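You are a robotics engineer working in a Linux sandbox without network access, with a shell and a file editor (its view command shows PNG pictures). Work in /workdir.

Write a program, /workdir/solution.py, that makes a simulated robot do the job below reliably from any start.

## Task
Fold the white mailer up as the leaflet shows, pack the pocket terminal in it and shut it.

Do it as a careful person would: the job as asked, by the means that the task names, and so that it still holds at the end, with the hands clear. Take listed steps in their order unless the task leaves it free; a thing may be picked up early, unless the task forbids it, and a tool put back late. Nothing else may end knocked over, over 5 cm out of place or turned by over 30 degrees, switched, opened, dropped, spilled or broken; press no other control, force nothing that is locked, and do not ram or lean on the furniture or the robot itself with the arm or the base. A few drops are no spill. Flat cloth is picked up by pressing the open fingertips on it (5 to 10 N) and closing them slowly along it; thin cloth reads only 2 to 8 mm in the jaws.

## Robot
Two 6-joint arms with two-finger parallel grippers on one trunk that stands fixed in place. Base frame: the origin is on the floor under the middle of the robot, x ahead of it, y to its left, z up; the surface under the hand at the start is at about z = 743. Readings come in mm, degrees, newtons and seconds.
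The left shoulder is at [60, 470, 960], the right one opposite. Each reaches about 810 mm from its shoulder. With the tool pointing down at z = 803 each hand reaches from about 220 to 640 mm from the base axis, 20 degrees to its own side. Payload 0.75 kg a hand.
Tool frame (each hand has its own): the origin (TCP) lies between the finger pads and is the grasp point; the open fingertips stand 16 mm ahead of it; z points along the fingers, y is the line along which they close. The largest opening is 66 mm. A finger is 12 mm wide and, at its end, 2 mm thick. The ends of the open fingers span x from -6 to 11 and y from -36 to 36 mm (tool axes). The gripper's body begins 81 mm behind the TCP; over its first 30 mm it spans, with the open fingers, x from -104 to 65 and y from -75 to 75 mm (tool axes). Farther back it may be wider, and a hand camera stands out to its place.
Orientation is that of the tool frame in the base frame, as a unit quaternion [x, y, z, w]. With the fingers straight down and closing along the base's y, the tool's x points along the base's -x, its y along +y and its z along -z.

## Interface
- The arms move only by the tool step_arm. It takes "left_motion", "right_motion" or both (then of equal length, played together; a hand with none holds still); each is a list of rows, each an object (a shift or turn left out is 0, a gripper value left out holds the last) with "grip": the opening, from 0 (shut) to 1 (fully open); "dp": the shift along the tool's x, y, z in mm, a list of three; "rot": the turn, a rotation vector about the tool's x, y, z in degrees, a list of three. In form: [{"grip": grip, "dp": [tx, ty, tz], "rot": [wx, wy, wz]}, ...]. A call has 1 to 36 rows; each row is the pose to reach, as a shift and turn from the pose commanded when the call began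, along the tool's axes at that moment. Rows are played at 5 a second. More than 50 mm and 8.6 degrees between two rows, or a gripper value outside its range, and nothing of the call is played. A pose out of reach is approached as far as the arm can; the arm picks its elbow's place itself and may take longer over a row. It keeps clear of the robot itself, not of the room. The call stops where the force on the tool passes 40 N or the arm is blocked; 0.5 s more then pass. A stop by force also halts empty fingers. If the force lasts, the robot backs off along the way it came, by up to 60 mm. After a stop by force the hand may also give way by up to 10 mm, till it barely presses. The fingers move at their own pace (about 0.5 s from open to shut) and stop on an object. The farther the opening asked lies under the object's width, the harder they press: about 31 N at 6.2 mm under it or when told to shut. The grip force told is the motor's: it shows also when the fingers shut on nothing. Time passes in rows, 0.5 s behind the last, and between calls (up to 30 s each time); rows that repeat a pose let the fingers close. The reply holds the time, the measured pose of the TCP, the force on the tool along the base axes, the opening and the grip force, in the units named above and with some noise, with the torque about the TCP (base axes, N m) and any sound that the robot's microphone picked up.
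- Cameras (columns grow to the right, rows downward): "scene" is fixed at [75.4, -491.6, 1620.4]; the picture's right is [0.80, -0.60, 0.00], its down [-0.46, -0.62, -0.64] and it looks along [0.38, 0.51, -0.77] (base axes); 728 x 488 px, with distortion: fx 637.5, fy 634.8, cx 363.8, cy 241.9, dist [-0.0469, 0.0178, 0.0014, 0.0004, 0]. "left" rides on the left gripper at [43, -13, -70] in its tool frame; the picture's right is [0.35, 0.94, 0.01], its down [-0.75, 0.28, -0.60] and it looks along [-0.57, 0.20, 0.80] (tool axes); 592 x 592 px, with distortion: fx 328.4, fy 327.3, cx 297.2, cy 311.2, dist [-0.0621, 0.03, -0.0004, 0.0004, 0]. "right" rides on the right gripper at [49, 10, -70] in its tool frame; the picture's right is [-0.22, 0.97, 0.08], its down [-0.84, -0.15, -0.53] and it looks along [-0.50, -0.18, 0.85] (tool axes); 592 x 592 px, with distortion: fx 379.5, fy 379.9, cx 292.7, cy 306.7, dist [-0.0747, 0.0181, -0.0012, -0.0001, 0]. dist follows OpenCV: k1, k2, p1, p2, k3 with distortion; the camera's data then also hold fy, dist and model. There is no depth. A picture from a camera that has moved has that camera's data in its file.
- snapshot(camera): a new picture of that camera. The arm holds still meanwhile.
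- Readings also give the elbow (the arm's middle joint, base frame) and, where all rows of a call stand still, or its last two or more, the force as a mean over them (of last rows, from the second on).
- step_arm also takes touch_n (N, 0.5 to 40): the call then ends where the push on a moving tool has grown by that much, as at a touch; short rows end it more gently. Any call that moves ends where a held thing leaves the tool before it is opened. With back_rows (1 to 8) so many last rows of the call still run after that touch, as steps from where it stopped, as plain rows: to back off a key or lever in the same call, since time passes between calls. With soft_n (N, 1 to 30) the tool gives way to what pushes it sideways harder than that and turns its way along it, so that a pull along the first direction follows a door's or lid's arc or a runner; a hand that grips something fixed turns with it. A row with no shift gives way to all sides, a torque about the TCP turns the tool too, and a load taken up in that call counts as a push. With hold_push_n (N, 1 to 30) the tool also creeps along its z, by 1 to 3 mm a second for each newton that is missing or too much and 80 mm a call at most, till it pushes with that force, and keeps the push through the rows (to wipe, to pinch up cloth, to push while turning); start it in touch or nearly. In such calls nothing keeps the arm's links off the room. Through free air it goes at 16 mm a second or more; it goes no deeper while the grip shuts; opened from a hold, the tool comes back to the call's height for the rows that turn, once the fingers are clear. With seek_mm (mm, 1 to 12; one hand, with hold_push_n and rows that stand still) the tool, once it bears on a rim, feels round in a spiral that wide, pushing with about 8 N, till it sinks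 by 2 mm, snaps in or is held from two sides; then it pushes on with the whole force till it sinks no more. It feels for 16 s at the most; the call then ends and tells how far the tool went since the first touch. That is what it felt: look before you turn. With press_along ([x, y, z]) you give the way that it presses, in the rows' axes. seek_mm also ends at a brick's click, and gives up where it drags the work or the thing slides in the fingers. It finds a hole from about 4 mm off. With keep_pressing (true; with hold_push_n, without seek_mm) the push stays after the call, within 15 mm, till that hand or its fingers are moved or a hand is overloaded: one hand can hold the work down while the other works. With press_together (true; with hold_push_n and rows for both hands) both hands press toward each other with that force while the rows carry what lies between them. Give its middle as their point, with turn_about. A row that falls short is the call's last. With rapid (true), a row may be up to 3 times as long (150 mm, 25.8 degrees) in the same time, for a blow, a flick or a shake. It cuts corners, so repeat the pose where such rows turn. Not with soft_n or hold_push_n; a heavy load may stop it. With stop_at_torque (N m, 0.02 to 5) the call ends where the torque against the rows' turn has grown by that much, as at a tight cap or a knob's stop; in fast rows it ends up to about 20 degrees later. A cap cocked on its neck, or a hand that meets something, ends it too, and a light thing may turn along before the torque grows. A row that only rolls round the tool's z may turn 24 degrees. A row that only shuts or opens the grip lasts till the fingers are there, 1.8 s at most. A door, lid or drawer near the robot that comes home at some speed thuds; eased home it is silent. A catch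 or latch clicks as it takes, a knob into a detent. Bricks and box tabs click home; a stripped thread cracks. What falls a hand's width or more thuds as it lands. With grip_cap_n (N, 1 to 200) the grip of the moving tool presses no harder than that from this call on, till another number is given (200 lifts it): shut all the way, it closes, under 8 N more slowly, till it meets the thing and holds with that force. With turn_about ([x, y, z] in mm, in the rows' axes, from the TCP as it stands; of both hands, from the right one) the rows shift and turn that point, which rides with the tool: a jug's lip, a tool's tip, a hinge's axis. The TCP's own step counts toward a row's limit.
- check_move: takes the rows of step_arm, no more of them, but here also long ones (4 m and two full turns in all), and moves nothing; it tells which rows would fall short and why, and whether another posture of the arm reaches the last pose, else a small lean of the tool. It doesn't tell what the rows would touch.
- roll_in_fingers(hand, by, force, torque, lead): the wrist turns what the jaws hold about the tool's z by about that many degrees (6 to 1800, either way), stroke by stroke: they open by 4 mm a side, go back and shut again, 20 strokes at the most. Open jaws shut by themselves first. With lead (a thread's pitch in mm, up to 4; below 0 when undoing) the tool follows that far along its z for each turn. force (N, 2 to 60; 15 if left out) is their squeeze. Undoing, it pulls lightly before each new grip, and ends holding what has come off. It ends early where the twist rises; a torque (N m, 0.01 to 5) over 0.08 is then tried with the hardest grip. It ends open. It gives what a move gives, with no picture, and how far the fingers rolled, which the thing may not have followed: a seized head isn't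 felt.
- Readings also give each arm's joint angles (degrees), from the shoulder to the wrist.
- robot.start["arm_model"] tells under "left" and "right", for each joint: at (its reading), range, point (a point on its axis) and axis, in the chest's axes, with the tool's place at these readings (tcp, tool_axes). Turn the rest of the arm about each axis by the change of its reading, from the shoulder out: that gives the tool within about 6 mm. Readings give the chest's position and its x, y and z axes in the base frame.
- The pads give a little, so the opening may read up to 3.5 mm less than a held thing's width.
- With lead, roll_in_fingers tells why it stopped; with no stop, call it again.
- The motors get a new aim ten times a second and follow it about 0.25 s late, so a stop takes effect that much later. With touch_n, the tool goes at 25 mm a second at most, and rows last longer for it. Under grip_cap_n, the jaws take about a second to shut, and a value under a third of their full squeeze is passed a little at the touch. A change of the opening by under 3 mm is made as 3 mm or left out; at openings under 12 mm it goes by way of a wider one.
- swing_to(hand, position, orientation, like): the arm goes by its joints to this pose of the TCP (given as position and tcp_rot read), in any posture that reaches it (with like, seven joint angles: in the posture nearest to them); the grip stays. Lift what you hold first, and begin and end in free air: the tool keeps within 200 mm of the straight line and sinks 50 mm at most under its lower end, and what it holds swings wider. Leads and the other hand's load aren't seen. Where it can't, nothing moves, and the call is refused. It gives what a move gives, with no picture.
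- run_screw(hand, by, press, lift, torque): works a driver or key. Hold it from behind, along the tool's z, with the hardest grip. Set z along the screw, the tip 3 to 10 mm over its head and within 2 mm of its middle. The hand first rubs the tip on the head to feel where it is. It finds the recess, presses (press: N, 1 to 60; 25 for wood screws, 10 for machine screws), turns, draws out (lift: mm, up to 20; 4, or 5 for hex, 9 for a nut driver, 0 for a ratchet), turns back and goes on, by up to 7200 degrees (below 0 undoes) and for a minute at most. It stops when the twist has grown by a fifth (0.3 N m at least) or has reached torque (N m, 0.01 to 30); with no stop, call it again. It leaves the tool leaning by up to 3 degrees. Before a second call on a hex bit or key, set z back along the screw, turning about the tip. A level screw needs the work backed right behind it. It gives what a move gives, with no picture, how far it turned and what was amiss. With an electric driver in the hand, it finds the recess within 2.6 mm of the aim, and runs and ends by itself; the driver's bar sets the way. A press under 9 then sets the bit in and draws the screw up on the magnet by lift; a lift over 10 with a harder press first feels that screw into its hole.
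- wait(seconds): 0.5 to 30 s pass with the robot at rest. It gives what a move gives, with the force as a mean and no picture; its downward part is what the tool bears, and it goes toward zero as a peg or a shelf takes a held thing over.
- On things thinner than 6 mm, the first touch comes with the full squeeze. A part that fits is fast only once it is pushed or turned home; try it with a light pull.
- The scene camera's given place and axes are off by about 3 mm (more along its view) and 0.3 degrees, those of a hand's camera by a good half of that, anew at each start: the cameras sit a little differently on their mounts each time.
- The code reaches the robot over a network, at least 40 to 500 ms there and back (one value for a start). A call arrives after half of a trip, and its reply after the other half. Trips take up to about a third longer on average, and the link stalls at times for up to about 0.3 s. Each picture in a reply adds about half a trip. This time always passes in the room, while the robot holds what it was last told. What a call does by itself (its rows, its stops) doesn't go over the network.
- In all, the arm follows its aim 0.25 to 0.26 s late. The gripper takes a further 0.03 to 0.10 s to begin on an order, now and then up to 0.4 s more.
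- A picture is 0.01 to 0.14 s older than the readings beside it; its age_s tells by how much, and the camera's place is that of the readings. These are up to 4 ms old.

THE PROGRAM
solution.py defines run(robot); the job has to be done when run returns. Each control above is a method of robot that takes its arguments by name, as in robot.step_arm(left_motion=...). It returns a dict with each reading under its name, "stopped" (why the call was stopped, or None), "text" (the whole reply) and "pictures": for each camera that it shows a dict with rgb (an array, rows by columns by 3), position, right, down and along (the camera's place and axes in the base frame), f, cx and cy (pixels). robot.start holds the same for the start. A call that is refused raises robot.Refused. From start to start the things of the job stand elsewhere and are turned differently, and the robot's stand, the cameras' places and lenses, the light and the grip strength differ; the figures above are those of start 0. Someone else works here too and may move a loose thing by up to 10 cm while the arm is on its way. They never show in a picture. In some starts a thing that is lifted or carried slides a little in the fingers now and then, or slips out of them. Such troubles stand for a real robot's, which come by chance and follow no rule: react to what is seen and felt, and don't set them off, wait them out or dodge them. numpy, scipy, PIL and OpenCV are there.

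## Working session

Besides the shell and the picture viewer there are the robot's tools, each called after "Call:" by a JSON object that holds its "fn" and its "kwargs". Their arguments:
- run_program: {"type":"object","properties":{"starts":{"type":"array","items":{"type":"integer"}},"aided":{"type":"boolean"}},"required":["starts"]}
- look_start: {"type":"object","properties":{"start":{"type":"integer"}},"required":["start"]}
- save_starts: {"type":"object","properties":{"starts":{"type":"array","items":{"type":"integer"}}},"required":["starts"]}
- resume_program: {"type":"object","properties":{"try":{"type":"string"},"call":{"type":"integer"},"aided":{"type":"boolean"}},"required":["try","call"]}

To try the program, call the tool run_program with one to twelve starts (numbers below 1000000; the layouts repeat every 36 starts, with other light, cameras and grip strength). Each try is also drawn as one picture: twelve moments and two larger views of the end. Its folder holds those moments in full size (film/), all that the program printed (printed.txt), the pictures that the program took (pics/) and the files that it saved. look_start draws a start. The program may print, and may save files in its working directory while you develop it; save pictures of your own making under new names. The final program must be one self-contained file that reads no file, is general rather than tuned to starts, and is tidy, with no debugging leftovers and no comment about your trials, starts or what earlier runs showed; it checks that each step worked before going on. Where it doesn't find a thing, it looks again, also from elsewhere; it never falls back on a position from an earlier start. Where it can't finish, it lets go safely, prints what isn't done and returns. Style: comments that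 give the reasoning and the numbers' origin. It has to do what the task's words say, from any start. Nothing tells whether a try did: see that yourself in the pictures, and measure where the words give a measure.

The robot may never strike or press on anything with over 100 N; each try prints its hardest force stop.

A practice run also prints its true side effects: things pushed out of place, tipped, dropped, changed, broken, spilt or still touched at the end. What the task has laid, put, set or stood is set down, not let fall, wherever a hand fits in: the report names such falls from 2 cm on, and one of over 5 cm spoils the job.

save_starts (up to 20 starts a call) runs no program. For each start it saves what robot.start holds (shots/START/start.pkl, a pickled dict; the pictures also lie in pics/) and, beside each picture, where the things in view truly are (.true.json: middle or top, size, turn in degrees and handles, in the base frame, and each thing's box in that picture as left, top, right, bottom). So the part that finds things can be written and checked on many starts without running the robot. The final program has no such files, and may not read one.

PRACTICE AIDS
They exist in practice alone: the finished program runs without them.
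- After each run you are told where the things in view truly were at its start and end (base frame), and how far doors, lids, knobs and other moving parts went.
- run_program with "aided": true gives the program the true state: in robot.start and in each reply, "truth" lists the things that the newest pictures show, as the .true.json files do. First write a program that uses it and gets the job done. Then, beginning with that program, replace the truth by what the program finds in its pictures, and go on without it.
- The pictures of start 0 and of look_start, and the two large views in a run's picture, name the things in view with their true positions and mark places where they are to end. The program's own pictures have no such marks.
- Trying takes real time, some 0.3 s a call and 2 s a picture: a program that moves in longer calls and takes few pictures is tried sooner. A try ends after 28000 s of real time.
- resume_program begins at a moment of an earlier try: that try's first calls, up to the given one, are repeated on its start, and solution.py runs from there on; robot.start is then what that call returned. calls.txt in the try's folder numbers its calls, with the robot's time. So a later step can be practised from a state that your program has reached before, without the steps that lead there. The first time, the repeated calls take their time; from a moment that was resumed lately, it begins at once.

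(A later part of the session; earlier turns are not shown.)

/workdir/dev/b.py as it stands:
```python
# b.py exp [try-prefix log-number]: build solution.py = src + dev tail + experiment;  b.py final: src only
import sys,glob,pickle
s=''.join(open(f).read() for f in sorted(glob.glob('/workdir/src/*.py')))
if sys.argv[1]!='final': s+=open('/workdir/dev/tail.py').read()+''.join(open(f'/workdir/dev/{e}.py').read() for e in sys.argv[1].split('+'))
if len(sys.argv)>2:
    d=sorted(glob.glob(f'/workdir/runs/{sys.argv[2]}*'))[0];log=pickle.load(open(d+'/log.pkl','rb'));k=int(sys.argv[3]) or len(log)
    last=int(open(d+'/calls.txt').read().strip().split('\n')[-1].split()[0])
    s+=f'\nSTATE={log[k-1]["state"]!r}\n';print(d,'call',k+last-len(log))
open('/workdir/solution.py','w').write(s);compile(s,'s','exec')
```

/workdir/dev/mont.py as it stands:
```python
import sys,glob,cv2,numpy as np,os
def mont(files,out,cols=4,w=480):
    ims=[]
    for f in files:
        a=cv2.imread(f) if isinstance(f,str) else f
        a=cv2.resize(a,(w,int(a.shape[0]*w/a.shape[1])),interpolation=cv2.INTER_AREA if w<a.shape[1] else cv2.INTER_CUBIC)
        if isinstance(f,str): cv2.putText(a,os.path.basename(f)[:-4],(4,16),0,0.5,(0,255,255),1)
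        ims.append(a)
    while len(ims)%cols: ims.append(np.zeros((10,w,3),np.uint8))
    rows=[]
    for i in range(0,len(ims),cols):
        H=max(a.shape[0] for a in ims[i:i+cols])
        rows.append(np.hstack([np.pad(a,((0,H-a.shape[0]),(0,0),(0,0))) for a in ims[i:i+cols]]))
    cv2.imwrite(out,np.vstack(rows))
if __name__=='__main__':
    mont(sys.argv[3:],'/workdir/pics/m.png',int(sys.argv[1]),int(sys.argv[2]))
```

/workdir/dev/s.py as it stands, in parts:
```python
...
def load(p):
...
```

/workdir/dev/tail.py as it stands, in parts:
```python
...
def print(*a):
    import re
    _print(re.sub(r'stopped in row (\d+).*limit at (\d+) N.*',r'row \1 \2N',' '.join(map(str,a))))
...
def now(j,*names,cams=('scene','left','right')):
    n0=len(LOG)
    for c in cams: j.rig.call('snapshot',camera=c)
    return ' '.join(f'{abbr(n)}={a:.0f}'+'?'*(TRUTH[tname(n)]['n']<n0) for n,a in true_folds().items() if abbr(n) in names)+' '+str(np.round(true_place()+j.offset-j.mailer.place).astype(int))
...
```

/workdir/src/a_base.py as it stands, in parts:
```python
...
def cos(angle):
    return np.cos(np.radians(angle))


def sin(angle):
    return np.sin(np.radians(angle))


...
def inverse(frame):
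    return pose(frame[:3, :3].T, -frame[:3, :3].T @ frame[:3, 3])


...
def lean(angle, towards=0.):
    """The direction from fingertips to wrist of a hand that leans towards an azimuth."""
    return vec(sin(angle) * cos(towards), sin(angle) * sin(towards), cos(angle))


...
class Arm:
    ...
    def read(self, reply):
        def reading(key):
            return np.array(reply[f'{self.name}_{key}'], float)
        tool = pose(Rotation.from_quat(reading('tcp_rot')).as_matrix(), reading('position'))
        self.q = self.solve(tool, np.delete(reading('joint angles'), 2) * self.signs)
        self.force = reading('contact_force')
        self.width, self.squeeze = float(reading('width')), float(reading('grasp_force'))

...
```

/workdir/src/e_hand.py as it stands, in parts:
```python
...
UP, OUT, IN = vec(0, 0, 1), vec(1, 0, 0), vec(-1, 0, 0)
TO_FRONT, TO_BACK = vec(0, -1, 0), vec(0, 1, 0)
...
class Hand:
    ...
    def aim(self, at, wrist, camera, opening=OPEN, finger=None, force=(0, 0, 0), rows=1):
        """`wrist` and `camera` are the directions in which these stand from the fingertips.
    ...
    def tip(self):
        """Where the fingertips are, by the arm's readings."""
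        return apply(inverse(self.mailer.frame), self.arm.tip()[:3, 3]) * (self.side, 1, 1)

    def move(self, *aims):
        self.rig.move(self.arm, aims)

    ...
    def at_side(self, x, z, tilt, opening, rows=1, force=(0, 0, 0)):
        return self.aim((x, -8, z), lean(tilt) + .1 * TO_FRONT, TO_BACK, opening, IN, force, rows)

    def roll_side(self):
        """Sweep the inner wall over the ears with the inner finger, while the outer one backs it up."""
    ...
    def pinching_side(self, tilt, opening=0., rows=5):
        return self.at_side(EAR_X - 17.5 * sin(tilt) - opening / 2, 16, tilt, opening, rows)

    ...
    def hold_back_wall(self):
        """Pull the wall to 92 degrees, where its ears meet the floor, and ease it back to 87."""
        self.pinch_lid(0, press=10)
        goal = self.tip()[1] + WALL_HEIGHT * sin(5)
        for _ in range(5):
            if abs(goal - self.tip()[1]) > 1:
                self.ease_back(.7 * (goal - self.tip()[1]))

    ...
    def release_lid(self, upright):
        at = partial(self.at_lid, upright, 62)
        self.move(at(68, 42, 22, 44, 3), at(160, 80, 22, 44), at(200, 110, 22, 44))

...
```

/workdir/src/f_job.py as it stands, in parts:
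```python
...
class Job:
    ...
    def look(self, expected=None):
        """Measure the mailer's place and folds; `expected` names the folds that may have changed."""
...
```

```bash
cd /workdir/dev; cat l.py rk.py v.py; python l.py 071_start7 258 278; python rk.py 071_start8 071_start9 071_start10
```

```text
# l.py run from to : readings of logged calls in the mailer's frame
exec(open('s.py').read())
log=pickle.load(open(rundir(sys.argv[1])+'/log.pkl','rb'))
for i in range(int(sys.argv[2])-1,min(len(log),int(sys.argv[3]))):
    l=log[i]
    if l['control']=='snapshot' or 'view' in l['where']: continue
    j=_loads(l['state']);B=inverse(j.mailer.frame);o=[]
    for a in j.rig.arms.values(): o+=[a.name[0].upper(),np.round((B@a.aim.pose)[:3,3]).astype(int),'e',(B@a.tip())[:3,3]-(B@a.aim.pose)[:3,3],'F',np.round(B[:3,:3]@a.force).astype(int),'w%.0f'%a.width]
    print(i+1,l['control'][:4],[w for w in l['where'] if w not in('move','call','turn_joints','step','attempt','perform','swing')][-1],*o,'STOP'*bool(l['r']['stopped']))
exec(open('s.py').read())
for run in sys.argv[1:]:
  log=pickle.load(open(rundir(run)+'/log.pkl','rb'));print(run)
  for i,l in enumerate(log):
    if 'roll_side' in l['where'] and l['control']=='step_arm':
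        j=_loads(l['state']);B=inverse(j.mailer.frame);s=1 if 'lock_first_side' in l['where'] or j.stage==14 else -1;a=j.rig.arms[s]
        P=B@a.aim.pose;T=B@a.tip()
        if P[2,3]<40 and i<300: print(' ',i+1,s,np.round(P[:3,3]).astype(int),'tilt %.0f/%.0f'%(-s*np.degrees(P[0,2]),-s*np.degrees(T[0,2])),'e',T[:3,3]-P[:3,3],'F',np.round(B[:3,:3]@a.force).astype(int),'w',a.width,'sq',a.squeeze,'click'*l['r']['text'].count('click'),'FW %.0f'%j.mailer.fold['wall',-1])
# v.py run cols width [lognumbers | camera name]  -> pics/m.png from the log's pictures
import sys,glob,pickle,cv2,os,numpy as np
sys.path.insert(0,'/workdir/dev')
from mont import mont
if os.path.exists('/workdir/pics/m.png'): os.remove('/workdir/pics/m.png')
d=sorted(glob.glob('/workdir/runs/*'))[-1] if sys.argv[1]=='-' else sorted(glob.glob(f'/workdir/runs/{sys.argv[1]}*'))[0]
log=pickle.load(open(d+'/log.pkl','rb'));ims=[];sel=sys.argv[4:]
def want(i): return any(x==str(i) or ('-' in x and int(x.split('-')[0])<=i<=int(x.split('-')[1])) for x in sel if x[0].isdigit()) or not any(x[0].isdigit() for x in sel)
cams=[x for x in sel if not x[0].isdigit()]
for i,l in enumerate(log):
    for c,p in l['r'].get('pictures',{}).items():
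        if want(i+1) and (not cams or c in cams):
            a=p['rgb']; a=cv2.imdecode(a,1) if a.ndim<3 else a
            a=a[...,::-1].copy();cv2.putText(a,f"{i+1} {c}",(4,28),0,1,(0,255,255),2);ims.append(a)
print(d,len(ims));mont(ims,'/workdir/pics/m.png',int(sys.argv[2]),int(sys.argv[3]))
259 swin pinch_lid L [-154   20  167] e [-37.2  90.2 -36.4] F [ 0 -2  1] w66 R [154   7 167] e [ 1.9 -0.  -1.5] F [ 2 -2  0] w66 
260 step pinch_lid L [-68  56  95] e [ 0.1 -2.1 -2.6] F [3 4 5] w1 R [154   7 167] e [ 1.9 -0.1 -1.4] F [ 1 -2  0] w66 
261 step ease_back L [-68  59  95] e [ 0.1 -2.5 -2.3] F [ 0 -2  9] w1 R [154   7 167] e [ 1.9 -0.1 -1.4] F [ 2 -1  1] w66 
262 step ease_back L [-68  60  95] e [ 0.1 -3.  -2.5] F [-1 -1  9] w1 R [154   7 167] e [ 1.9 -0.1 -1.4] F [ 1 -1  0] w66 
263 step ease_back L [-68  61  95] e [ 0.2 -2.3 -2.6] F [ 0 -1 13] w1 R [154   7 167] e [ 1.9 -0.1 -1.4] F [ 2 -2 -1] w66 
264 swin roll_side L [-68  61  95] e [ 0.2 -2.2 -2.6] F [-1 -1 11] w1 R [154   7 167] e [ 73.4 -14.5 -50.2] F [-2  2 -1] w66 
265 step roll_side L [-68  61  95] e [ 0.2 -2.  -2.8] F [-1  1  2] w1 R [87 -8 17] e [ 0.1 -0.6  0.2] F [ 2 -1  7] w16 STOP
266 step withdraw L [-68  59  92] e [ 0.1 -0.1  1.3] F [ 0 -1 -2] w24 R [87 -9 17] e [0.  0.  0.1] F [1 0 5] w16 
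267 step withdraw L [-121   60  136] e [-0.2  2.7  6.6] F [ 1  2 -1] w24 R [87 -9 17] e [-0.5  0.5  0.1] F [1 0 1] w15 
268 step withdraw L [-171   60  186] e [-0.   2.3  6.6] F [ 1  2 -2] w24 R [87 -9 17] e [-0.3  0.2  0.1] F [2 0 2] w15 
269 step withdraw L [-241   60  226] e [0.1 1.2 6.7] F [-1 -1 -1] w24 R [87 -9 17] e [-0.2  0.2  0.2] F [2 0 3] w15 
270 step withdraw L [-241   60  226] e [-0.1  0.9  6.9] F [0 0 0] w24 R [87 -9 17] e [-1.4  0.9  1.9] F [ 0  0 -1] w24 
271 step withdraw L [-241   60  226] e [-0.1  0.9  6.9] F [ 1  0 -2] w24 R [ 91 -15  92] e [-3.8  0.9 10.1] F [-1  0  1] w24 
272 step withdraw L [-241   60  226] e [-0.1  0.9  6.9] F [ 0 -1 -2] w24 R [141 -15 142] e [-1.6  2.4  7.9] F [-2  2 -2] w24 
273 step withdraw L [-241   60  226] e [-0.1  0.9  6.9] F [ 0  0 -1] w24 R [211 -15 182] e [-2.3  1.2  5.6] F [-3  3  0] w24 
071_start8
  249 1 [87 -8 17] tilt 4/3 e [ 0.6 -1.1 -2.8] F [ 1 -1  1] w 18.4 sq 0.1  FW 89
  250 1 [92 -8 16] tilt 3/3 e [-1.2 -0.9 -1.8] F [-8  4 -4] w 5.5 sq 32.9  FW 89
  267 -1 [-87  -8  17] tilt 4/4 e [0.9 0.1 0.8] F [-3 -2  7] w 17.1 sq 9.5  FW 90
  268 -1 [-92  -8  16] tilt 3/4 e [ 4.8 -0.4  2. ] F [5 2 2] w 15.2 sq 26.5  FW 90
071_start9
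  259 1 [87 -8 17] tilt 4/4 e [-0.2 -1.7 -1.7] F [ 2 -2  2] w 18.5 sq 0.3  FW 86
  260 1 [92 -8 16] tilt 3/3 e [-1.1 -0.8 -0.2] F [-8  6 -2] w 5.6 sq 32.4  FW 86
  274 -1 [-87  -8  17] tilt 4/4 e [-1.7  0.1 -1.7] F [-2 -1  3] w 18.2 sq 0.7  FW 90
  275 -1 [-92  -8  16] tilt 3/3 e [-1.9  0.1 -0.8] F [2 2 2] w 5.6 sq 32.9  FW 90
071_start10
  246 1 [87 -8 17] tilt 4/4 e [ 0.1 -2.  -2.8] F [ 2 -1  2] w 18.0 sq 0.5  FW 86
  247 1 [92 -8 16] tilt 3/3 e [-1.9 -1.3 -1.7] F [-7  3 -2] w 5.5 sq 32.9  FW 86
  278 1 [87 -8 17] tilt 4/3 e [ 1.6 -2.7 -3.4] F [ 2 -1  2] w 18.0 sq 0.7  FW 86
  279 1 [92 -8 16] tilt 3/3 e [-1.2 -2.4 -2.5] F [-8  5 -6] w 5.5 sq 32.9  FW 86
```

View /workdir/runs/071_start9/film.png

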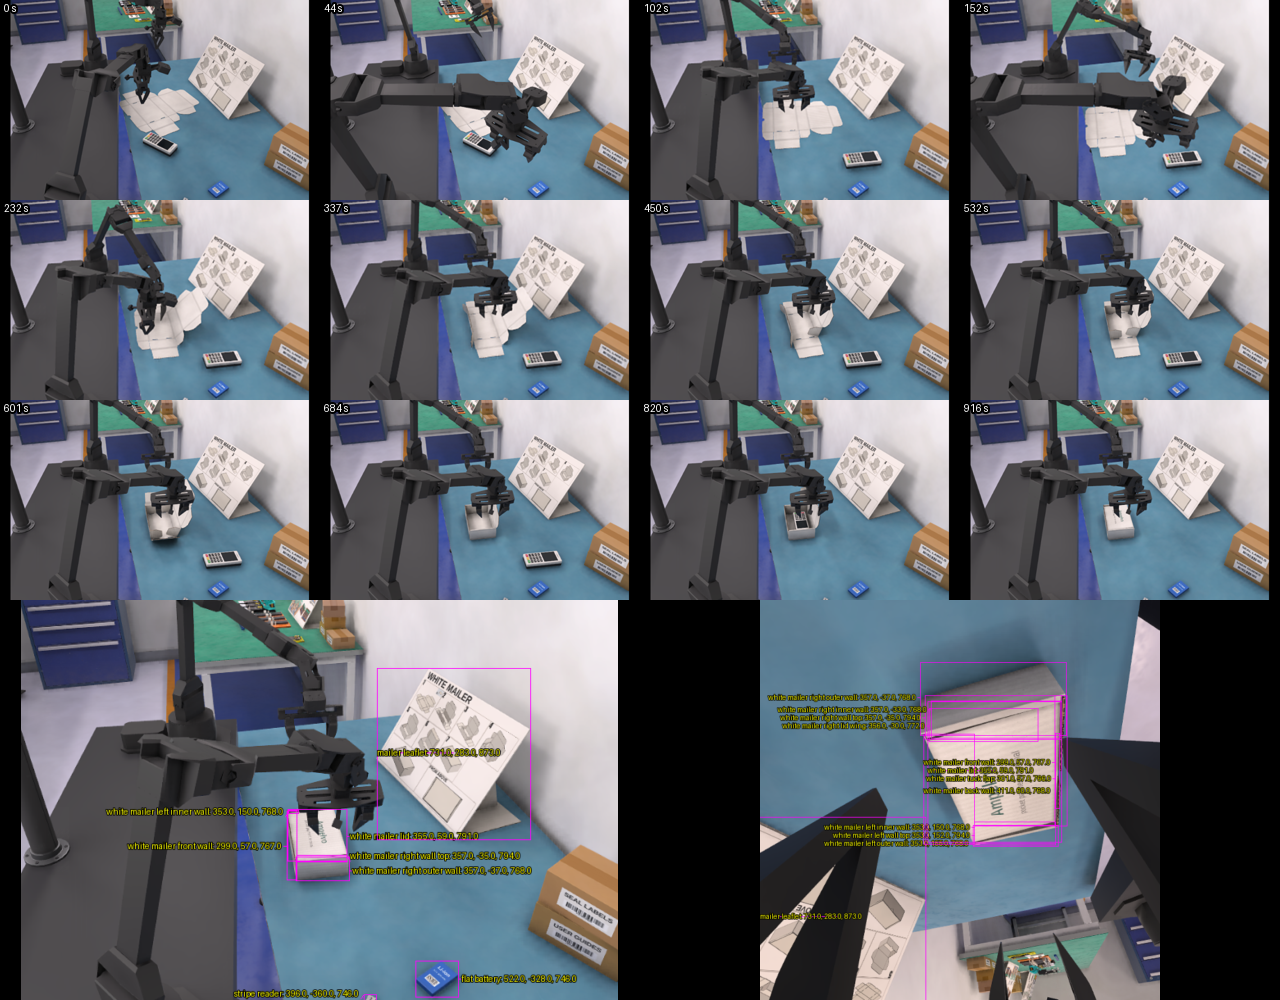

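```bash
cd /workdir/dev && cat > x.py <<'E'
def main(j):
    j.look()
    N=('ROW','RWT','RIW','RFE','RBE','BW','FW')
    L,R=j.hands[-1],j.hands[1]
    L.hold_back_wall()
    def p(tag):
        B=inverse(j.mailer.frame);a=R.arm
        print(len(LOG),tag,now(j,*N),'tilt',TRUTH['white mailer'].get('tilt'),np.round((B@a.tip())[:3,3],1),'F',np.round(B[:3,:3]@a.force).astype(int),'w',a.width)
    p('held')
    R.roll_side();p('rolled')
    for t in (12,3,-7,-17):
        R.move(R.pinching_side(t));p(t)
    for t,o in ((0,12),(20,12),(20,0),(10,0),(0,0),(-10,0),(-17,0)):
        if j.rig.clicks>=2: break
        R.move(R.pinching_side(t,o));p((t,o))
E
python b.py x 071_start10 241
```

```text
/workdir/runs/071_start10 call 241
```

Call:
{"fn": "resume_program", "kwargs": {"try": "071_start10", "call": 241, "aided": true}}

```text
start 10: the program ran to its end; ended at 561 s after 59 calls; force stops 0; side effects: pack box lid is still touched; pack box right side is still touched; pack box right inner is still touched; picture: runs/072_start10/film.png
truly, at the start (base frame, mm): white mailer middle [351.0, 158.0, 748.0], turned -90.0 degrees; pocket terminal middle [478.0, -153.0, 760.0], turned 125.0 degrees; white mailer inside top [355.0, 158.0, 749.0], turned -90.0 degrees; white mailer right inner wall middle [350.0, -21.0, 748.0], turned to 0.0 degrees (shut 90.0, open 0.0); white mailer right wall top middle [350.0, 7.0, 748.0], turned to 0.0 degrees (shut 90.0, open 0.0); white mailer right outer wall middle [350.0, 36.0, 748.0], turned to 0.0 degrees (shut 90.0, open 0.0); white mailer left outer wall middle [351.0, 280.0, 748.0], turned to 0.0 degrees (shut 90.0, open 0.0); white mailer left wall top middle [351.0, 308.0, 748.0], turned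 to 0.0 degrees (shut 90.0, open 0.0); white mailer right front ear middle [270.0, 40.0, 748.0], turned to -0.0 degrees (shut 90.0, open 0.0); white mailer left front ear middle [271.0, 276.0, 748.0], turned to -0.0 degrees (shut 90.0, open 0.0); white mailer right back ear middle [431.0, 40.0, 748.0], turned to 0.0 degrees (shut 90.0, open 0.0); white mailer left back ear middle [432.0, 275.0, 748.0], turned to 0.0 degrees (shut 90.0, open 0.0); white mailer front wall middle [269.0, 158.0, 748.0], turned to 0.0 degrees (shut 90.0, open 0.0); white mailer left inner wall middle [351.0, 336.0, 748.0], turned to 0.0 degrees (shut 90.0, open 0.0); white mailer back wall middle [433.0, 157.0, 748.0], turned to -0.0 degrees (shut 90.0, open 0.0); white mailer left lid wing middle [516.0, 264.0, 748.0], turned to 0.0 degrees (shut 90.0, open 0.0)
truly, at the end (base frame, mm): white mailer middle [360.0, 51.0, 755.0], turned -87.0 degrees; white mailer inside top [364.0, 52.0, 756.0], turned -87.0 degrees; white mailer right inner wall middle [366.0, -38.0, 785.0], turned to 93.2 degrees (shut 90.0, open 0.0); white mailer right outer wall middle [366.0, -43.0, 785.0], turned to 90.5 degrees (shut 90.0, open 0.0); white mailer left lid wing middle [421.0, 166.0, 855.0], turned to -1.2 degrees (shut 90.0, open 0.0); white mailer right wall top middle [367.0, -39.0, 811.0], turned to 87.4 degrees (shut 90.0, open 0.0); white mailer right back ear middle [400.0, -39.0, 784.0], turned to 90.1 degrees (shut 90.0, open 0.0); white mailer left back ear middle [391.0, 146.0, 776.0], turned to 93.4 degrees (shut 90.0, open 0.0); white mailer lid middle [425.0, 59.0, 858.0], turned to 7.0 degrees (shut 90.0, open 0.0); white mailer left wall top middle [355.0, 190.0, 784.0], turned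 to 1.3 degrees (shut 90.0, open 0.0); white mailer front wall middle [304.0, 50.0, 783.0], turned to 86.4 degrees (shut 90.0, open 0.0); white mailer left inner wall middle [355.0, 211.0, 802.0], turned to 1.3 degrees (shut 90.0, open 0.0); white mailer left outer wall middle [355.0, 168.0, 766.0], turned to 40.7 degrees (shut 90.0, open 0.0); white mailer back wall middle [420.0, 55.0, 778.0], turned to 83.9 degrees (shut 90.0, open 0.0); white mailer right lid wing middle [431.0, -47.0, 865.0], turned to -0.8 degrees (shut 90.0, open 0.0); white mailer left front ear middle [323.0, 141.0, 778.0], turned to 97.0 degrees (shut 90.0, open 0.0)
truly, parts that move: white mailer right inner wall turns from 90 (shut) to 0 (open) degrees: 0 at the start, 0 to 118.3 on the way, 93.2 at the end; white mailer right wall top turns from 90 (shut) to 0 (open) degrees: 0 at the start, -0.5 to 90.7 on the way, 87.4 at the end; white mailer right outer wall turns from 90 (shut) to 0 (open) degrees: 0 at the start, 0 to 90.5 on the way, 90.5 at the end; white mailer left outer wall turns from 90 (shut) to 0 (open) degrees: 0 at the start, -0.1 to 41.4 on the way, 40.7 at the end; white mailer left wall top turns from 90 (shut) to 0 (open) degrees: 0 at the start, -0.3 to 8.9 on the way, 1.3 at the end; white mailer right front ear turns from 90 (shut) to 0 (open) degrees: -0 at the start, -50.2 to 172 on the way, 90 at the end; white mailer left front ear turns from 90 (shut) to 0 (open) degrees: -0 at the start, -50.2 to 172 on the way, 97 at the end; white mailer right back ear turns from 90 (shut) to 0 (open) degrees: 0 at the start, -3.2 to 161.8 on the way, 90.1 at the end
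3 T [367  52 -87] q73 FW=87 BW=69 LOW=42 LFE=98 LBE=95 ROW=0(41) RFE=92 RBE=93  
6 held FW=86 BW=84 ROW=41? RWT=1 RIW=1 RFE=95? RBE=92? [-6  1 -1] tilt 0 [154.8  11.2 166. ] F [ 1 -2  0] w 65.8
12 rolled FW=86 BW=84 ROW=90 RWT=72 RIW=108 RFE=90 RBE=90 [-5  2 -1] tilt 0 [90.3 -8.4 14.7] F [-8  4 -3] w 5.5
16 12 FW=86 BW=84 ROW=90 RWT=58 RIW=118 RFE=90 RBE=90 [-6  2  0] tilt 0 [89.1 -8.6 15.2] F [-6  5  0] w 9.0
20 3 FW=86 BW=84 ROW=90 RWT=72 RIW=108 RFE=90 RBE=90 [-7  0  0] tilt 0 [92.4 -9.1 15.2] F [ 2 -1  0] w 5.5
24 -7 FW=86 BW=84 ROW=90 RWT=78 RIW=102 RFE=90 RBE=90 [-7  0  0] tilt 1 [92.6 -9.6 16.9] F [ 1 -1  0] w 5.8
28 -17 FW=86 BW=84 ROW=90 RWT=83 RIW=98 RFE=90 RBE=90 [-6  0  0] tilt 2 [94.8 -7.8 20.5] F [ 6 -5  4] w 10.7
32 (0, 12) FW=86 BW=83 ROW=90 RWT=78 RIW=102 RFE=90 RBE=90 [-6  0  0] tilt 2 [94.6 -8.4 14.3] F [-3  3 -1] w 11.9
36 (20, 12) FW=86 BW=83 ROW=90 RWT=76 RIW=103 RFE=90 RBE=89 [-6  0  0] tilt 1 [88.1 -8.5 10.2] F [-6  3 -1] w 16.2
40 (20, 0) FW=86 BW=83 ROW=89 RWT=77 RIW=102 RFE=89 RBE=89 [-8 -2  0] tilt 1 [ 89.9 -10.   10.9] F [-7  4  0] w 15.7
44 (10, 0) FW=86 BW=83 ROW=90 RWT=80 RIW=100 RFE=90 RBE=89 [-10  -3   0] tilt 1 [ 94.3 -11.1  11.6] F [ 2 -2  0] w 8.1
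48 (0, 0) FW=86 BW=84 ROW=90 RWT=82 RIW=98 RFE=90 RBE=90 [-9 -3  0] tilt 2 [ 95.2 -10.9  12.9] F [ 3 -3  0] w 5.2
52 (-10, 0) FW=86 BW=84 ROW=90 RWT=86 RIW=94 RFE=90 RBE=90 [-8 -2  0] tilt 3 [95.1 -9.5 18. ] F [ 8 -5  3] w 6.4
  !! 56 ['heard: click, click']
56 (-17, 0) FW=86 BW=84 ROW=90 RWT=87 RIW=93 RFE=90 RBE=90 [-7 -2  0] tilt 4 [96.6 -8.4 20.9] F [ 8 -6  6] w 10.7
cpu 2
```

```bash
cd /workdir/dev && cat s.py; cat > tb.py <<'E'
exec(open('s.py').read())
import glob
for run in sys.argv[1:]:
 for d in sorted(glob.glob(f'/workdir/runs/{run}*')):
  try: log=pickle.load(open(d+'/log.pkl','rb'))
  except Exception: continue
  last={};clicks=0
  for i,l in enumerate(log):
    r=l['r'] if 'r' in l else l
    if 'click' in r.get('text',''): print(d[-11:],i+1,'CLICK');clicks+=1
    T={t['name'].replace('white mailer ',''):t for t in r.get('truth',[])} if r.get('pictures') else {}
    for s in('right','left'):
      if all(f'{s} {n}' in T for n in('outer wall','wall top','inner wall')):
        a,b,c=[T[f'{s} {n}']['now'] for n in('outer wall','wall top','inner wall')]
        if a+b+c>250 and last.get(s)!=(a,b,c,clicks) and not (last.get(s) and last[s][3]==clicks>0 and abs(last[s][1]-b)<1):
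            last[s]=(a,b,c,clicks)
            x=95.8+52*cos(a)+4.8*cos(a+b)+50.9*cos(a+b+c);z=52*sin(a)+4.8*sin(a+b)+50.9*sin(a+b+c)
            print(d[-11:],i+1,s,a,b,c,'sum %.1f x %.2f z %.2f'%(a+b+c,x,z),'BW',T.get('back wall',{}).get('now'),'tilt',T.get('white mailer',{}).get('tilt'))
E
python tb.py 072 03 058 059 066 | cut -c1-110; python - <<'E'
import pickle
log=pickle.load(open('/workdir/runs/072_start10/log.pkl','rb'))
for t in log[-1]['r']['truth']:
    if 'inner' in t['name'] or t['name']=='white mailer': print(t)
E
```

```text
# load the real source as a namespace + helpers for offline work
import glob,pickle,json,sys,os,time
exec(''.join(open(f).read() for f in sorted(glob.glob('/workdir/src/*.py'))))
sys.path.insert(0,'/workdir/dev')
from mont import mont
np.set_printoptions(precision=1, suppress=True, linewidth=200)
def start(s): return pickle.load(open(f'/workdir/shots/{s}/start.pkl','rb'))
def truth(s):
    T={}
    for c in ['scene','left','right']:
        for t in json.load(open(f'/workdir/shots/{s}/pics/000_{c}.true.json'))['things']: T[t['name'].replace('white mailer ','')]=t
    return T
def show(ims,cols=3,w=480):
    if os.path.exists('/workdir/pics/m.png'): os.remove('/workdir/pics/m.png')
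    mont(ims,'/workdir/pics/m.png',cols,w)
def rundir(p): return sorted(glob.glob('/workdir/runs/*'))[-1] if p=='-' else sorted(glob.glob(f'/workdir/runs/{p}*'))[0]
import io,traceback
exec(open('/workdir/dev/tail.py').read().split('OFFSET=')[0])
def load(p):
    "views of a run: list of (log number, View, truth dict, job state at that time)"
    log=pickle.load(open(rundir(p)+'/log.pkl','rb'));out=[]
    for i,l in enumerate(log):
        for c,pic in l['r'].get('pictures',{}).items():
            j=_loads(l['state']);arm={'left':j.rig.arms[-1],'right':j.rig.arms[1],'scene':getattr(j.rig,'stand',None) or Stand()}[c]
            out.append((i+1,lambda pic=pic,arm=arm:View({**pic,'rgb':cv2.imdecode(pic['rgb'],1)},arm),{t['name'].replace('white mailer ',''):t for t in l['r'].get('truth',[])},j,l['where']))
    return out
072_start10 13 right 89.7 72.0 108.3 sum 270.0 x 91.52 z 2.61 BW None tilt 0
072_start10 17 right 89.9 58.2 118.2 sum 266.3 x 88.53 z 3.74 BW 83.7 tilt 0
072_start10 18 right 89.9 58.1 118.3 sum 266.3 x 88.54 z 3.75 BW 83.7 tilt 0
072_start10 21 right 89.7 72.5 107.8 sum 270.0 x 91.50 z 2.57 BW 83.6 tilt 0
072_start10 25 right 90.5 78.1 102.4 sum 271.0 x 91.53 z 2.05 BW 83.6 tilt 1
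072_start10 29 right 90.5 82.5 98.0 sum 271.0 x 91.47 z 1.69 BW 83.5 tilt 2
072_start10 30 right 90.5 82.6 97.9 sum 271.0 x 91.47 z 1.68 BW 83.5 tilt 2
072_start10 31 right 90.5 82.7 97.8 sum 271.0 x 91.47 z 1.67 BW 83.5 tilt 2
072_start10 33 right 89.6 77.5 101.6 sum 268.7 x 90.33 z 2.18 BW 83.4 tilt 2
072_start10 37 right 89.5 76.3 102.7 sum 268.5 x 90.27 z 2.29 BW 83.4 tilt 1
072_start10 41 right 89.4 76.9 102.2 sum 268.5 x 90.35 z 2.25 BW 83.4 tilt 1
072_start10 42 right 89.4 76.9 102.1 sum 268.4 x 90.26 z 2.25 BW 83.4 tilt 1
072_start10 43 right 89.4 77.0 102.1 sum 268.5 x 90.35 z 2.24 BW 83.3 tilt 1
072_start10 45 right 89.5 79.9 99.7 sum 269.1 x 90.74 z 1.99 BW 83.3 tilt 1
072_start10 46 right 89.5 80.0 99.6 sum 269.1 x 90.73 z 1.98 BW 83.3 tilt 1
072_start10 49 right 90.0 82.1 98.4 sum 270.5 x 91.49 z 1.76 BW 84.1 tilt 2
072_start10 50 right 90.0 82.1 98.5 sum 270.6 x 91.58 z 1.76 BW 84.1 tilt 2
072_start10 53 right 90.5 86.2 94.3 sum 271.0 x 91.44 z 1.38 BW 84.0 tilt 3
072_start10 55 right 90.5 86.2 94.4 sum 271.1 x 91.53 z 1.38 BW 84.0 tilt 3
072_start10 56 CLICK
072_start10 57 right 90.5 87.4 93.2 sum 271.1 x 91.53 z 1.28 BW 83.9 tilt 4
/036_start0 17 right 89.2 100.0 63.2 sum 252.4 x 76.40 z 2.71 BW 86.0 tilt 0
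/036_start0 18 right 89.2 99.9 63.3 sum 252.4 x 76.40 z 2.72 BW 86.0 tilt 0
/037_start0 2 right 90.5 82.5 85.8 sum 258.8 x 80.70 z 2.65 BW 86.0 tilt 0
/037_start0 4 right 89.7 72.2 108.0 sum 269.9 x 91.42 z 2.59 BW 85.8 tilt 0
/038_start0 2 right 90.1 79.6 100.9 sum 270.6 x 91.52 z 1.96 BW 85.9 tilt 0
/038_start0 4 right 90.5 87.1 93.4 sum 271.0 x 91.44 z 1.31 BW 85.9 tilt 0
/038_start0 5 CLICK
/038_start0 6 right 90.5 88.6 92.0 sum 271.1 x 91.52 z 1.18 BW 85.9 tilt 1
/039_start0 26 right 89.5 88.5 91.8 sum 269.8 x 91.28 z 1.27 BW 87.1 tilt 0
/039_start0 26 left 89.7 73.2 107.1 sum 270.0 x 91.48 z 2.51 BW 87.1 tilt 0
/039_start0 28 left 89.8 62.5 114.5 sum 266.8 x 88.89 z 3.41 BW 87.1 tilt 0
/039_start0 29 CLICK
/039_start0 30 left 90.5 87.9 92.7 sum 271.1 x 91.53 z 1.24 BW 87.2 tilt 1
/039_start0 33 right 89.5 88.5 91.8 sum 269.8 x 91.28 z 1.27 BW 89.1 tilt 1
/058_start1 142 right 89.8 41.0 123.7 sum 254.5 x 79.24 z 6.58 BW None tilt 0
/058_start1 143 right 89.8 41.0 123.8 sum 254.6 x 79.33 z 6.56 BW None tilt 0
/058_start1 146 right 90.5 53.1 126.3 sum 269.9 x 91.39 z 3.95 BW 91.6 tilt 0
/058_start1 147 right 90.5 53.2 126.2 sum 269.9 x 91.39 z 3.94 BW 91.6 tilt 0
/058_start1 148 right 90.5 53.3 126.1 sum 269.9 x 91.38 z 3.93 BW 91.6 tilt 0
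/058_start1 150 right 90.5 47.2 128.4 sum 266.1 x 88.33 z 4.45 BW 91.6 tilt 0
/058_start1 154 right 90.5 54.9 124.6 sum 270.0 x 91.40 z 3.82 BW 91.6 tilt 2
/058_start1 156 right 90.5 54.8 124.8 sum 270.1 x 91.49 z 3.83 BW 91.5 tilt 2
/058_start1 158 right 90.5 48.1 127.9 sum 266.5 x 88.64 z 4.37 BW 91.5 tilt 0
/058_start1 162 right 90.5 54.9 124.6 sum 270.0 x 91.40 z 3.82 BW 91.5 tilt 2
/058_start1 163 right 90.5 54.8 124.7 sum 270.0 x 91.40 z 3.83 BW 91.4 tilt 2
/058_start1 164 right 90.5 54.6 124.9 sum 270.0 x 91.41 z 3.84 BW 91.4 tilt 2
/059_start1 15 right 89.9 101.6 60.3 sum 251.8 x 75.29 z 2.69 BW None tilt 0
/059_start1 19 right 89.7 75.0 105.3 sum 270.0 x 91.44 z 2.37 BW 86.2 tilt 0
/059_start1 23 right 89.6 70.6 106.7 sum 266.9 x 88.89 z 2.80 BW 86.2 tilt 0
/059_start1 26 CLICK
/059_start1 27 right 90.5 88.3 92.3 sum 271.1 x 91.52 z 1.21 BW 86.0 tilt 1
/059_start1 50 CLICK
/059_start1 54 right 89.5 88.1 92.3 sum 269.9 x 91.37 z 1.30 BW None tilt 0
/059_start1 54 left 89.5 88.0 92.5 sum 270.0 x 91.46 z 1.31 BW None tilt 0
/066_start4 283 right 89.7 73.3 107.0 sum 270.0 x 91.48 z 2.50 BW None tilt 0
/066_start4 287 right 89.6 69.7 107.6 sum 266.9 x 88.92 z 2.87 BW None tilt 0
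/066_start4 288 right 89.6 69.7 107.7 sum 267.0 x 89.01 z 2.87 BW None tilt 0
/066_start4 290 CLICK
/066_start4 291 right 90.5 88.1 92.5 sum 271.1 x 91.52 z 1.22 BW 87.3 tilt 1
/066_start4 309 CLICK
/066_start4 313 right 89.5 87.9 92.5 sum 269.9 x 91.37 z 1.32 BW None tilt 0
/066_start4 313 left 89.5 88.3 92.1 sum 269.9 x 91.37 z 1.28 BW None tilt 0
/066_start4 450 left 89.5 89.8 90.7 sum 270.0 x 91.45 z 1.16 BW 91.4 tilt 0
/066_start4 452 right 89.5 89.8 90.7 sum 270.0 x 91.45 z 1.16 BW 91.4 tilt 0
/066_start4 465 left 89.6 96.3 84.0 sum 269.9 x 91.30 z 0.61 BW 91.4 tilt 0
/066_start4 466 right 89.5 96.6 82.6 sum 268.7 x 90.33 z 0.60 BW 91.4 tilt 0
{'name': 'white mailer', 'centre': [360.0, 51.0, 755.0], 'size': [191.0, 112.0, 2.0], 'yaw': -87.0, 'tilt': 4, 'foot_top_z': [747.0, 763.0]}
{'name': 'white mailer right inner wall', 'centre': [366.0, -38.0, 785.0], 'handles': [[365.0, -39.0, 768.0]], 'moves': 'turns', 'axis': [-1.0, -0.05, 0.05], 'pivot': [367.0, -36.0, 811.0], 'now': 93.2, 'shut_open': [90.0, 0.0]}
{'name': 'white mailer left inner wall', 'centre': [355.0, 211.0, 802.0], 'handles': [[355.0, 225.0, 814.0]], 'moves': 'turns', 'axis': [1.0, 0.05, -0.05], 'pivot': [355.0, 192.0, 785.0], 'now': 1.3, 'shut_open': [90.0, 0.0]}
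```

```bash
cd /workdir/dev
cat > x.py <<'E'
def main(j):
    j.look({('outer',1):44})
    N=('ROW','RWT','RIW','RFE','RBE','BW','FW')
    L,R=j.hands[-1],j.hands[1]
    L.hold_back_wall()
    def p(tag):
        B=inverse(j.mailer.frame);a=R.arm
        print(len(LOG),tag,now(j,*N),'tilt',TRUTH['white mailer'].get('tilt'),np.round((B@a.tip())[:3,3],1),'F',np.round(B[:3,:3]@a.force).astype(int),'w',a.width)
    R.roll_side();p('rolled')
    R.move(R.pinching_side(3,30,3));p('open')
    R.move(R.at_side(78,75,6,30,4));p('up')
    def at(z,f=0,rows=3): return R.aim((84,0,z),lean(45),TO_BACK,0,force=-f*UP,rows=rows)
    R.move(at(80),at(60));p('over')
    for f in (5,10,15,20,25):
        R.move(at(53,f));p(f)
    R.move(at(60),at(80));p('off')
    L.release_lid(0);p('free')
E
python b.py x 071_start10 241
```

```text
/workdir/runs/071_start10 call 241
```

Call:
{"fn": "resume_program", "kwargs": {"try": "071_start10", "call": 241, "aided": true}}

```text
start 10: the program ran to its end; ended at 538 s after 21 calls; force stops 0; side effects: pack box lid is still touched; picture: runs/073_start10/film.png
truly, at the start (base frame, mm): white mailer middle [351.0, 158.0, 748.0], turned -90.0 degrees; pocket terminal middle [478.0, -153.0, 760.0], turned 125.0 degrees; white mailer inside top [355.0, 158.0, 749.0], turned -90.0 degrees; white mailer right inner wall middle [350.0, -21.0, 748.0], turned to 0.0 degrees (shut 90.0, open 0.0); white mailer right wall top middle [350.0, 7.0, 748.0], turned to 0.0 degrees (shut 90.0, open 0.0); white mailer right outer wall middle [350.0, 36.0, 748.0], turned to 0.0 degrees (shut 90.0, open 0.0); white mailer left outer wall middle [351.0, 280.0, 748.0], turned to 0.0 degrees (shut 90.0, open 0.0); white mailer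 left wall top middle [351.0, 308.0, 748.0], turned to 0.0 degrees (shut 90.0, open 0.0); white mailer right front ear middle [270.0, 40.0, 748.0], turned to -0.0 degrees (shut 90.0, open 0.0); white mailer left front ear middle [271.0, 276.0, 748.0], turned to -0.0 degrees (shut 90.0, open 0.0); white mailer right back ear middle [431.0, 40.0, 748.0], turned to 0.0 degrees (shut 90.0, open 0.0); white mailer left back ear middle [432.0, 275.0, 748.0], turned to 0.0 degrees (shut 90.0, open 0.0); white mailer front wall middle [269.0, 158.0, 748.0], turned to 0.0 degrees (shut 90.0, open 0.0); white mailer left inner wall middle [351.0, 336.0, 748.0], turned to 0.0 degrees (shut 90.0, open 0.0); white mailer back wall middle [433.0, 157.0, 748.0], turned to -0.0 degrees (shut 90.0, open 0.0); white mailer left lid wing middle [516.0, 264.0, 748.0], turned to 0.0 degrees (shut 90.0, open 0.0)
truly, at the end (base frame, mm): white mailer middle [360.0, 56.0, 748.0], turned -87.0 degrees; white mailer inside top [364.0, 56.0, 749.0], turned -87.0 degrees; white mailer left lid wing middle [417.0, 166.0, 856.0], turned to -1.2 degrees (shut 90.0, open 0.0); white mailer right inner wall middle [365.0, -50.0, 804.0], turned to 59.1 degrees (shut 90.0, open 0.0); white mailer right wall top middle [366.0, -73.0, 790.0], turned to 43.7 degrees (shut 90.0, open 0.0); white mailer right front ear middle [331.0, -39.0, 774.0], turned to 89.4 degrees (shut 90.0, open 0.0); white mailer right outer wall middle [365.0, -56.0, 768.0], turned to 50.1 degrees (shut 90.0, open 0.0); white mailer right back ear middle [399.0, -37.0, 775.0], turned to 87.4 degrees (shut 90.0, open 0.0); white mailer right lid wing middle [427.0, -47.0, 856.0], turned to -0.8 degrees (shut 90.0, open 0.0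); white mailer left back ear middle [390.0, 150.0, 775.0], turned to 93.4 degrees (shut 90.0, open 0.0); white mailer lid middle [422.0, 59.0, 854.0], turned to 5.7 degrees (shut 90.0, open 0.0); white mailer left wall top middle [353.0, 193.0, 783.0], turned to 1.3 degrees (shut 90.0, open 0.0); white mailer back wall middle [418.0, 59.0, 774.0], turned to 83.7 degrees (shut 90.0, open 0.0); white mailer left outer wall middle [354.0, 172.0, 765.0], turned to 40.6 degrees (shut 90.0, open 0.0); white mailer left inner wall middle [352.0, 213.0, 802.0], turned to 1.3 degrees (shut 90.0, open 0.0); white mailer left front ear middle [322.0, 145.0, 774.0], turned to 97.0 degrees (shut 90.0, open 0.0)
truly, parts that move: white mailer right inner wall turns from 90 (shut) to 0 (open) degrees: 0 at the start, 0 to 108.4 on the way, 59.1 at the end; white mailer right wall top turns from 90 (shut) to 0 (open) degrees: 0 at the start, 0 to 83.3 on the way, 43.7 at the end; white mailer right outer wall turns from 90 (shut) to 0 (open) degrees: 0 at the start, 0 to 89.7 on the way, 50.1 at the end; white mailer left outer wall turns from 90 (shut) to 0 (open) degrees: 0 at the start, 0 to 41 on the way, 40.6 at the end; white mailer left wall top turns from 90 (shut) to 0 (open) degrees: 0 at the start, 0 to 1.3 on the way, 1.3 at the end; white mailer right front ear turns from 90 (shut) to 0 (open) degrees: -0 at the start, -0 to 94.7 on the way, 89.4 at the end; white mailer left front ear turns from 90 (shut) to 0 (open) degrees: -0 at the start, -0 to 97.1 on the way, 97 at the end; white mailer right back ear turns from 90 (shut) to 0 (open) degrees: 0 at the start, 0 to 92.4 on the way, 87.4 at the end
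3 T [367  51 -87] q80 FW=86 BW=69 LOW=42 LFE=98 LBE=93 ROW=42 RFE=92 RBE=93  
10 rolled FW=86 BW=84 ROW=90 RWT=72 RIW=108 RFE=90 RBE=90 [-7  3  0] tilt 0 [88.8 -9.6 14.3] F [-8  3 -4] w 5.5
14 open FW=86 BW=84 ROW=89 RWT=70 RIW=97 RFE=89 RBE=89 [-7  3  0] tilt 0 [ 92.2 -10.3  13.4] F [-2  2  0] w 30.7
18 up FW=86? BW=84 ROW=50 RWT=44 RIW=59 RFE=89 RBE=87 [-7  3  0] tilt 0 [ 94.5 -10.   71.5] F [-4  2  0] w 30.4
Traceback (most recent call last):
  File "solution.py", line 1944, in run
    try: main(j)
         ~~~~^^^
  File "solution.py", line 1993, in main
    R.move(at(80),at(60));p('over')
    ~~~~~~^^^^^^^^^^^^^^^
  File "solution.py", line 1004, in move
    self.rig.move(self.arm, aims)
    ~~~~~~~~~~~~~^^^^^^^^^^^^^^^^
  File "solution.py", line 336, in move
    raise Setback(f'a place is out of the {arm.name} arm\'s reach')
<run_path>.Setback: a place is out of the right arm's reach

cpu 3
```

```bash
cd /workdir/dev && python l.py 072 4 12 | cut -c1-75; python l.py 073 4 10| cut -c1-75; python l.py 071_start10 242 247| cut -c1-75;  python l.py 071_start8 245 250| cut -c1-75; python l.py 071_start9 254 260| cut -c1-75
```

```text
4 swin pinch_lid L [-153   16  167] e [-38.1  96.6 -37.4] F [ 0 -3  1] w66 
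5 step pinch_lid L [-68  56  95] e [ 1.2 -4.  -1.8] F [2 3 6] w1 R [155  12
6 step ease_back L [-68  59  95] e [ 1.1 -1.8 -1.8] F [ 0 -1 12] w1 R [155 
10 swin roll_side L [-68  59  95] e [ 1.1 -1.7 -1.8] F [ 0 -1 10] w1 R [155
11 step roll_side L [-68  59  95] e [ 1.1 -1.5 -1.9] F [ 1 -1 11] w1 R [87 
12 step roll_side L [-68  59  95] e [ 0.4 -0.4 -2.1] F [ 0  0 12] w1 R [92 
4 swin pinch_lid L [-154   17  167] e [-37.5  96.5 -37.6] F [-1 -3  1] w66 
5 step pinch_lid L [-68  56  95] e [ 0.3 -3.9 -1.8] F [2 1 7] w1 R [154  12
6 step ease_back L [-68  59  95] e [ 0.7 -1.5 -2.2] F [ 0 -1 10] w1 R [154 
7 step ease_back L [-68  58  95] e [ 0.5 -0.9 -2.2] F [3 2 9] w1 R [154  12
8 swin roll_side L [-68  58  95] e [ 0.4 -1.1 -2.2] F [2 2 9] w1 R [154  12
9 step roll_side L [-68  58  95] e [ 0.2 -2.  -2.2] F [1 1 9] w1 R [87 -8 1
10 step roll_side L [-68  58  95] e [-0.1 -2.  -2.2] F [2 2 8] w1 R [92 -8 
242 swin pinch_lid L [-154   16  167] e [-36.8  96.8 -37.6] F [ 0 -2  1] w6
243 step pinch_lid L [-68  56  95] e [ 1.4 -3.3 -0.3] F [2 3 8] w1 R [154  
244 step ease_back L [-68  59  95] e [ 1.5 -0.9 -0.6] F [-1 -2 12] w1 R [15
245 swin roll_side L [-68  59  95] e [ 1.6 -0.8 -0.6] F [-1 -1 12] w1 R [15
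246 step roll_side L [-68  59  95] e [ 1.6 -0.8 -0.7] F [ 0 -1 11] w1 R [87
247 step roll_side L [-68  59  95] e [ 1.   0.1 -0.8] F [ 0  0 10] w1 R [92
245 swin pinch_lid L [-152   14  167] e [-38.9  90.2 -34.4] F [ 0 -2  1] w6
246 step pinch_lid L [-68  56  95] e [ 0.8 -1.4  0.8] F [2 3 8] w1 R [156  
247 step ease_back L [-68  59  95] e [ 1.2 -0.2  0.3] F [-1 -1 14] w1 R [15
248 swin roll_side L [-68  59  95] e [ 1.3 -0.2  0.2] F [ 0  0 14] w1 R [15
249 step roll_side L [-68  59  95] e [ 1.6 -0.5  0.1] F [ 1 -2 11] w1 R [87
250 step roll_side L [-68  59  95] e [1.  0.1 0.2] F [ 1 -2 12] w1 R [92 -8
254 swin pinch_lid L [-154   13  167] e [-36.2  92.9 -35.2] F [ 0 -1  0] w6
255 step pinch_lid L [-68  56  95] e [ 0.2 -2.8 -1.7] F [4 3 6] w1 R [153  
256 step ease_back L [-68  59  95] e [ 0.6 -2.5 -1.7] F [-1 -1 10] w1 R [15
257 step ease_back L [-68  60  95] e [ 0.7 -1.9 -2.1] F [-1 -1 10] w1 R [15
258 swin roll_side L [-68  60  95] e [ 0.7 -1.9 -2.2] F [-1 -2 10] w1 R [15
259 step roll_side L [-68  60  95] e [-0.  -1.4 -2.2] F [ 0 -2  9] w1 R [87
260 step roll_side L [-68  60  95] e [-0.5 -0.8 -2.2] F [ 0 -1 13] w1 R [92
```

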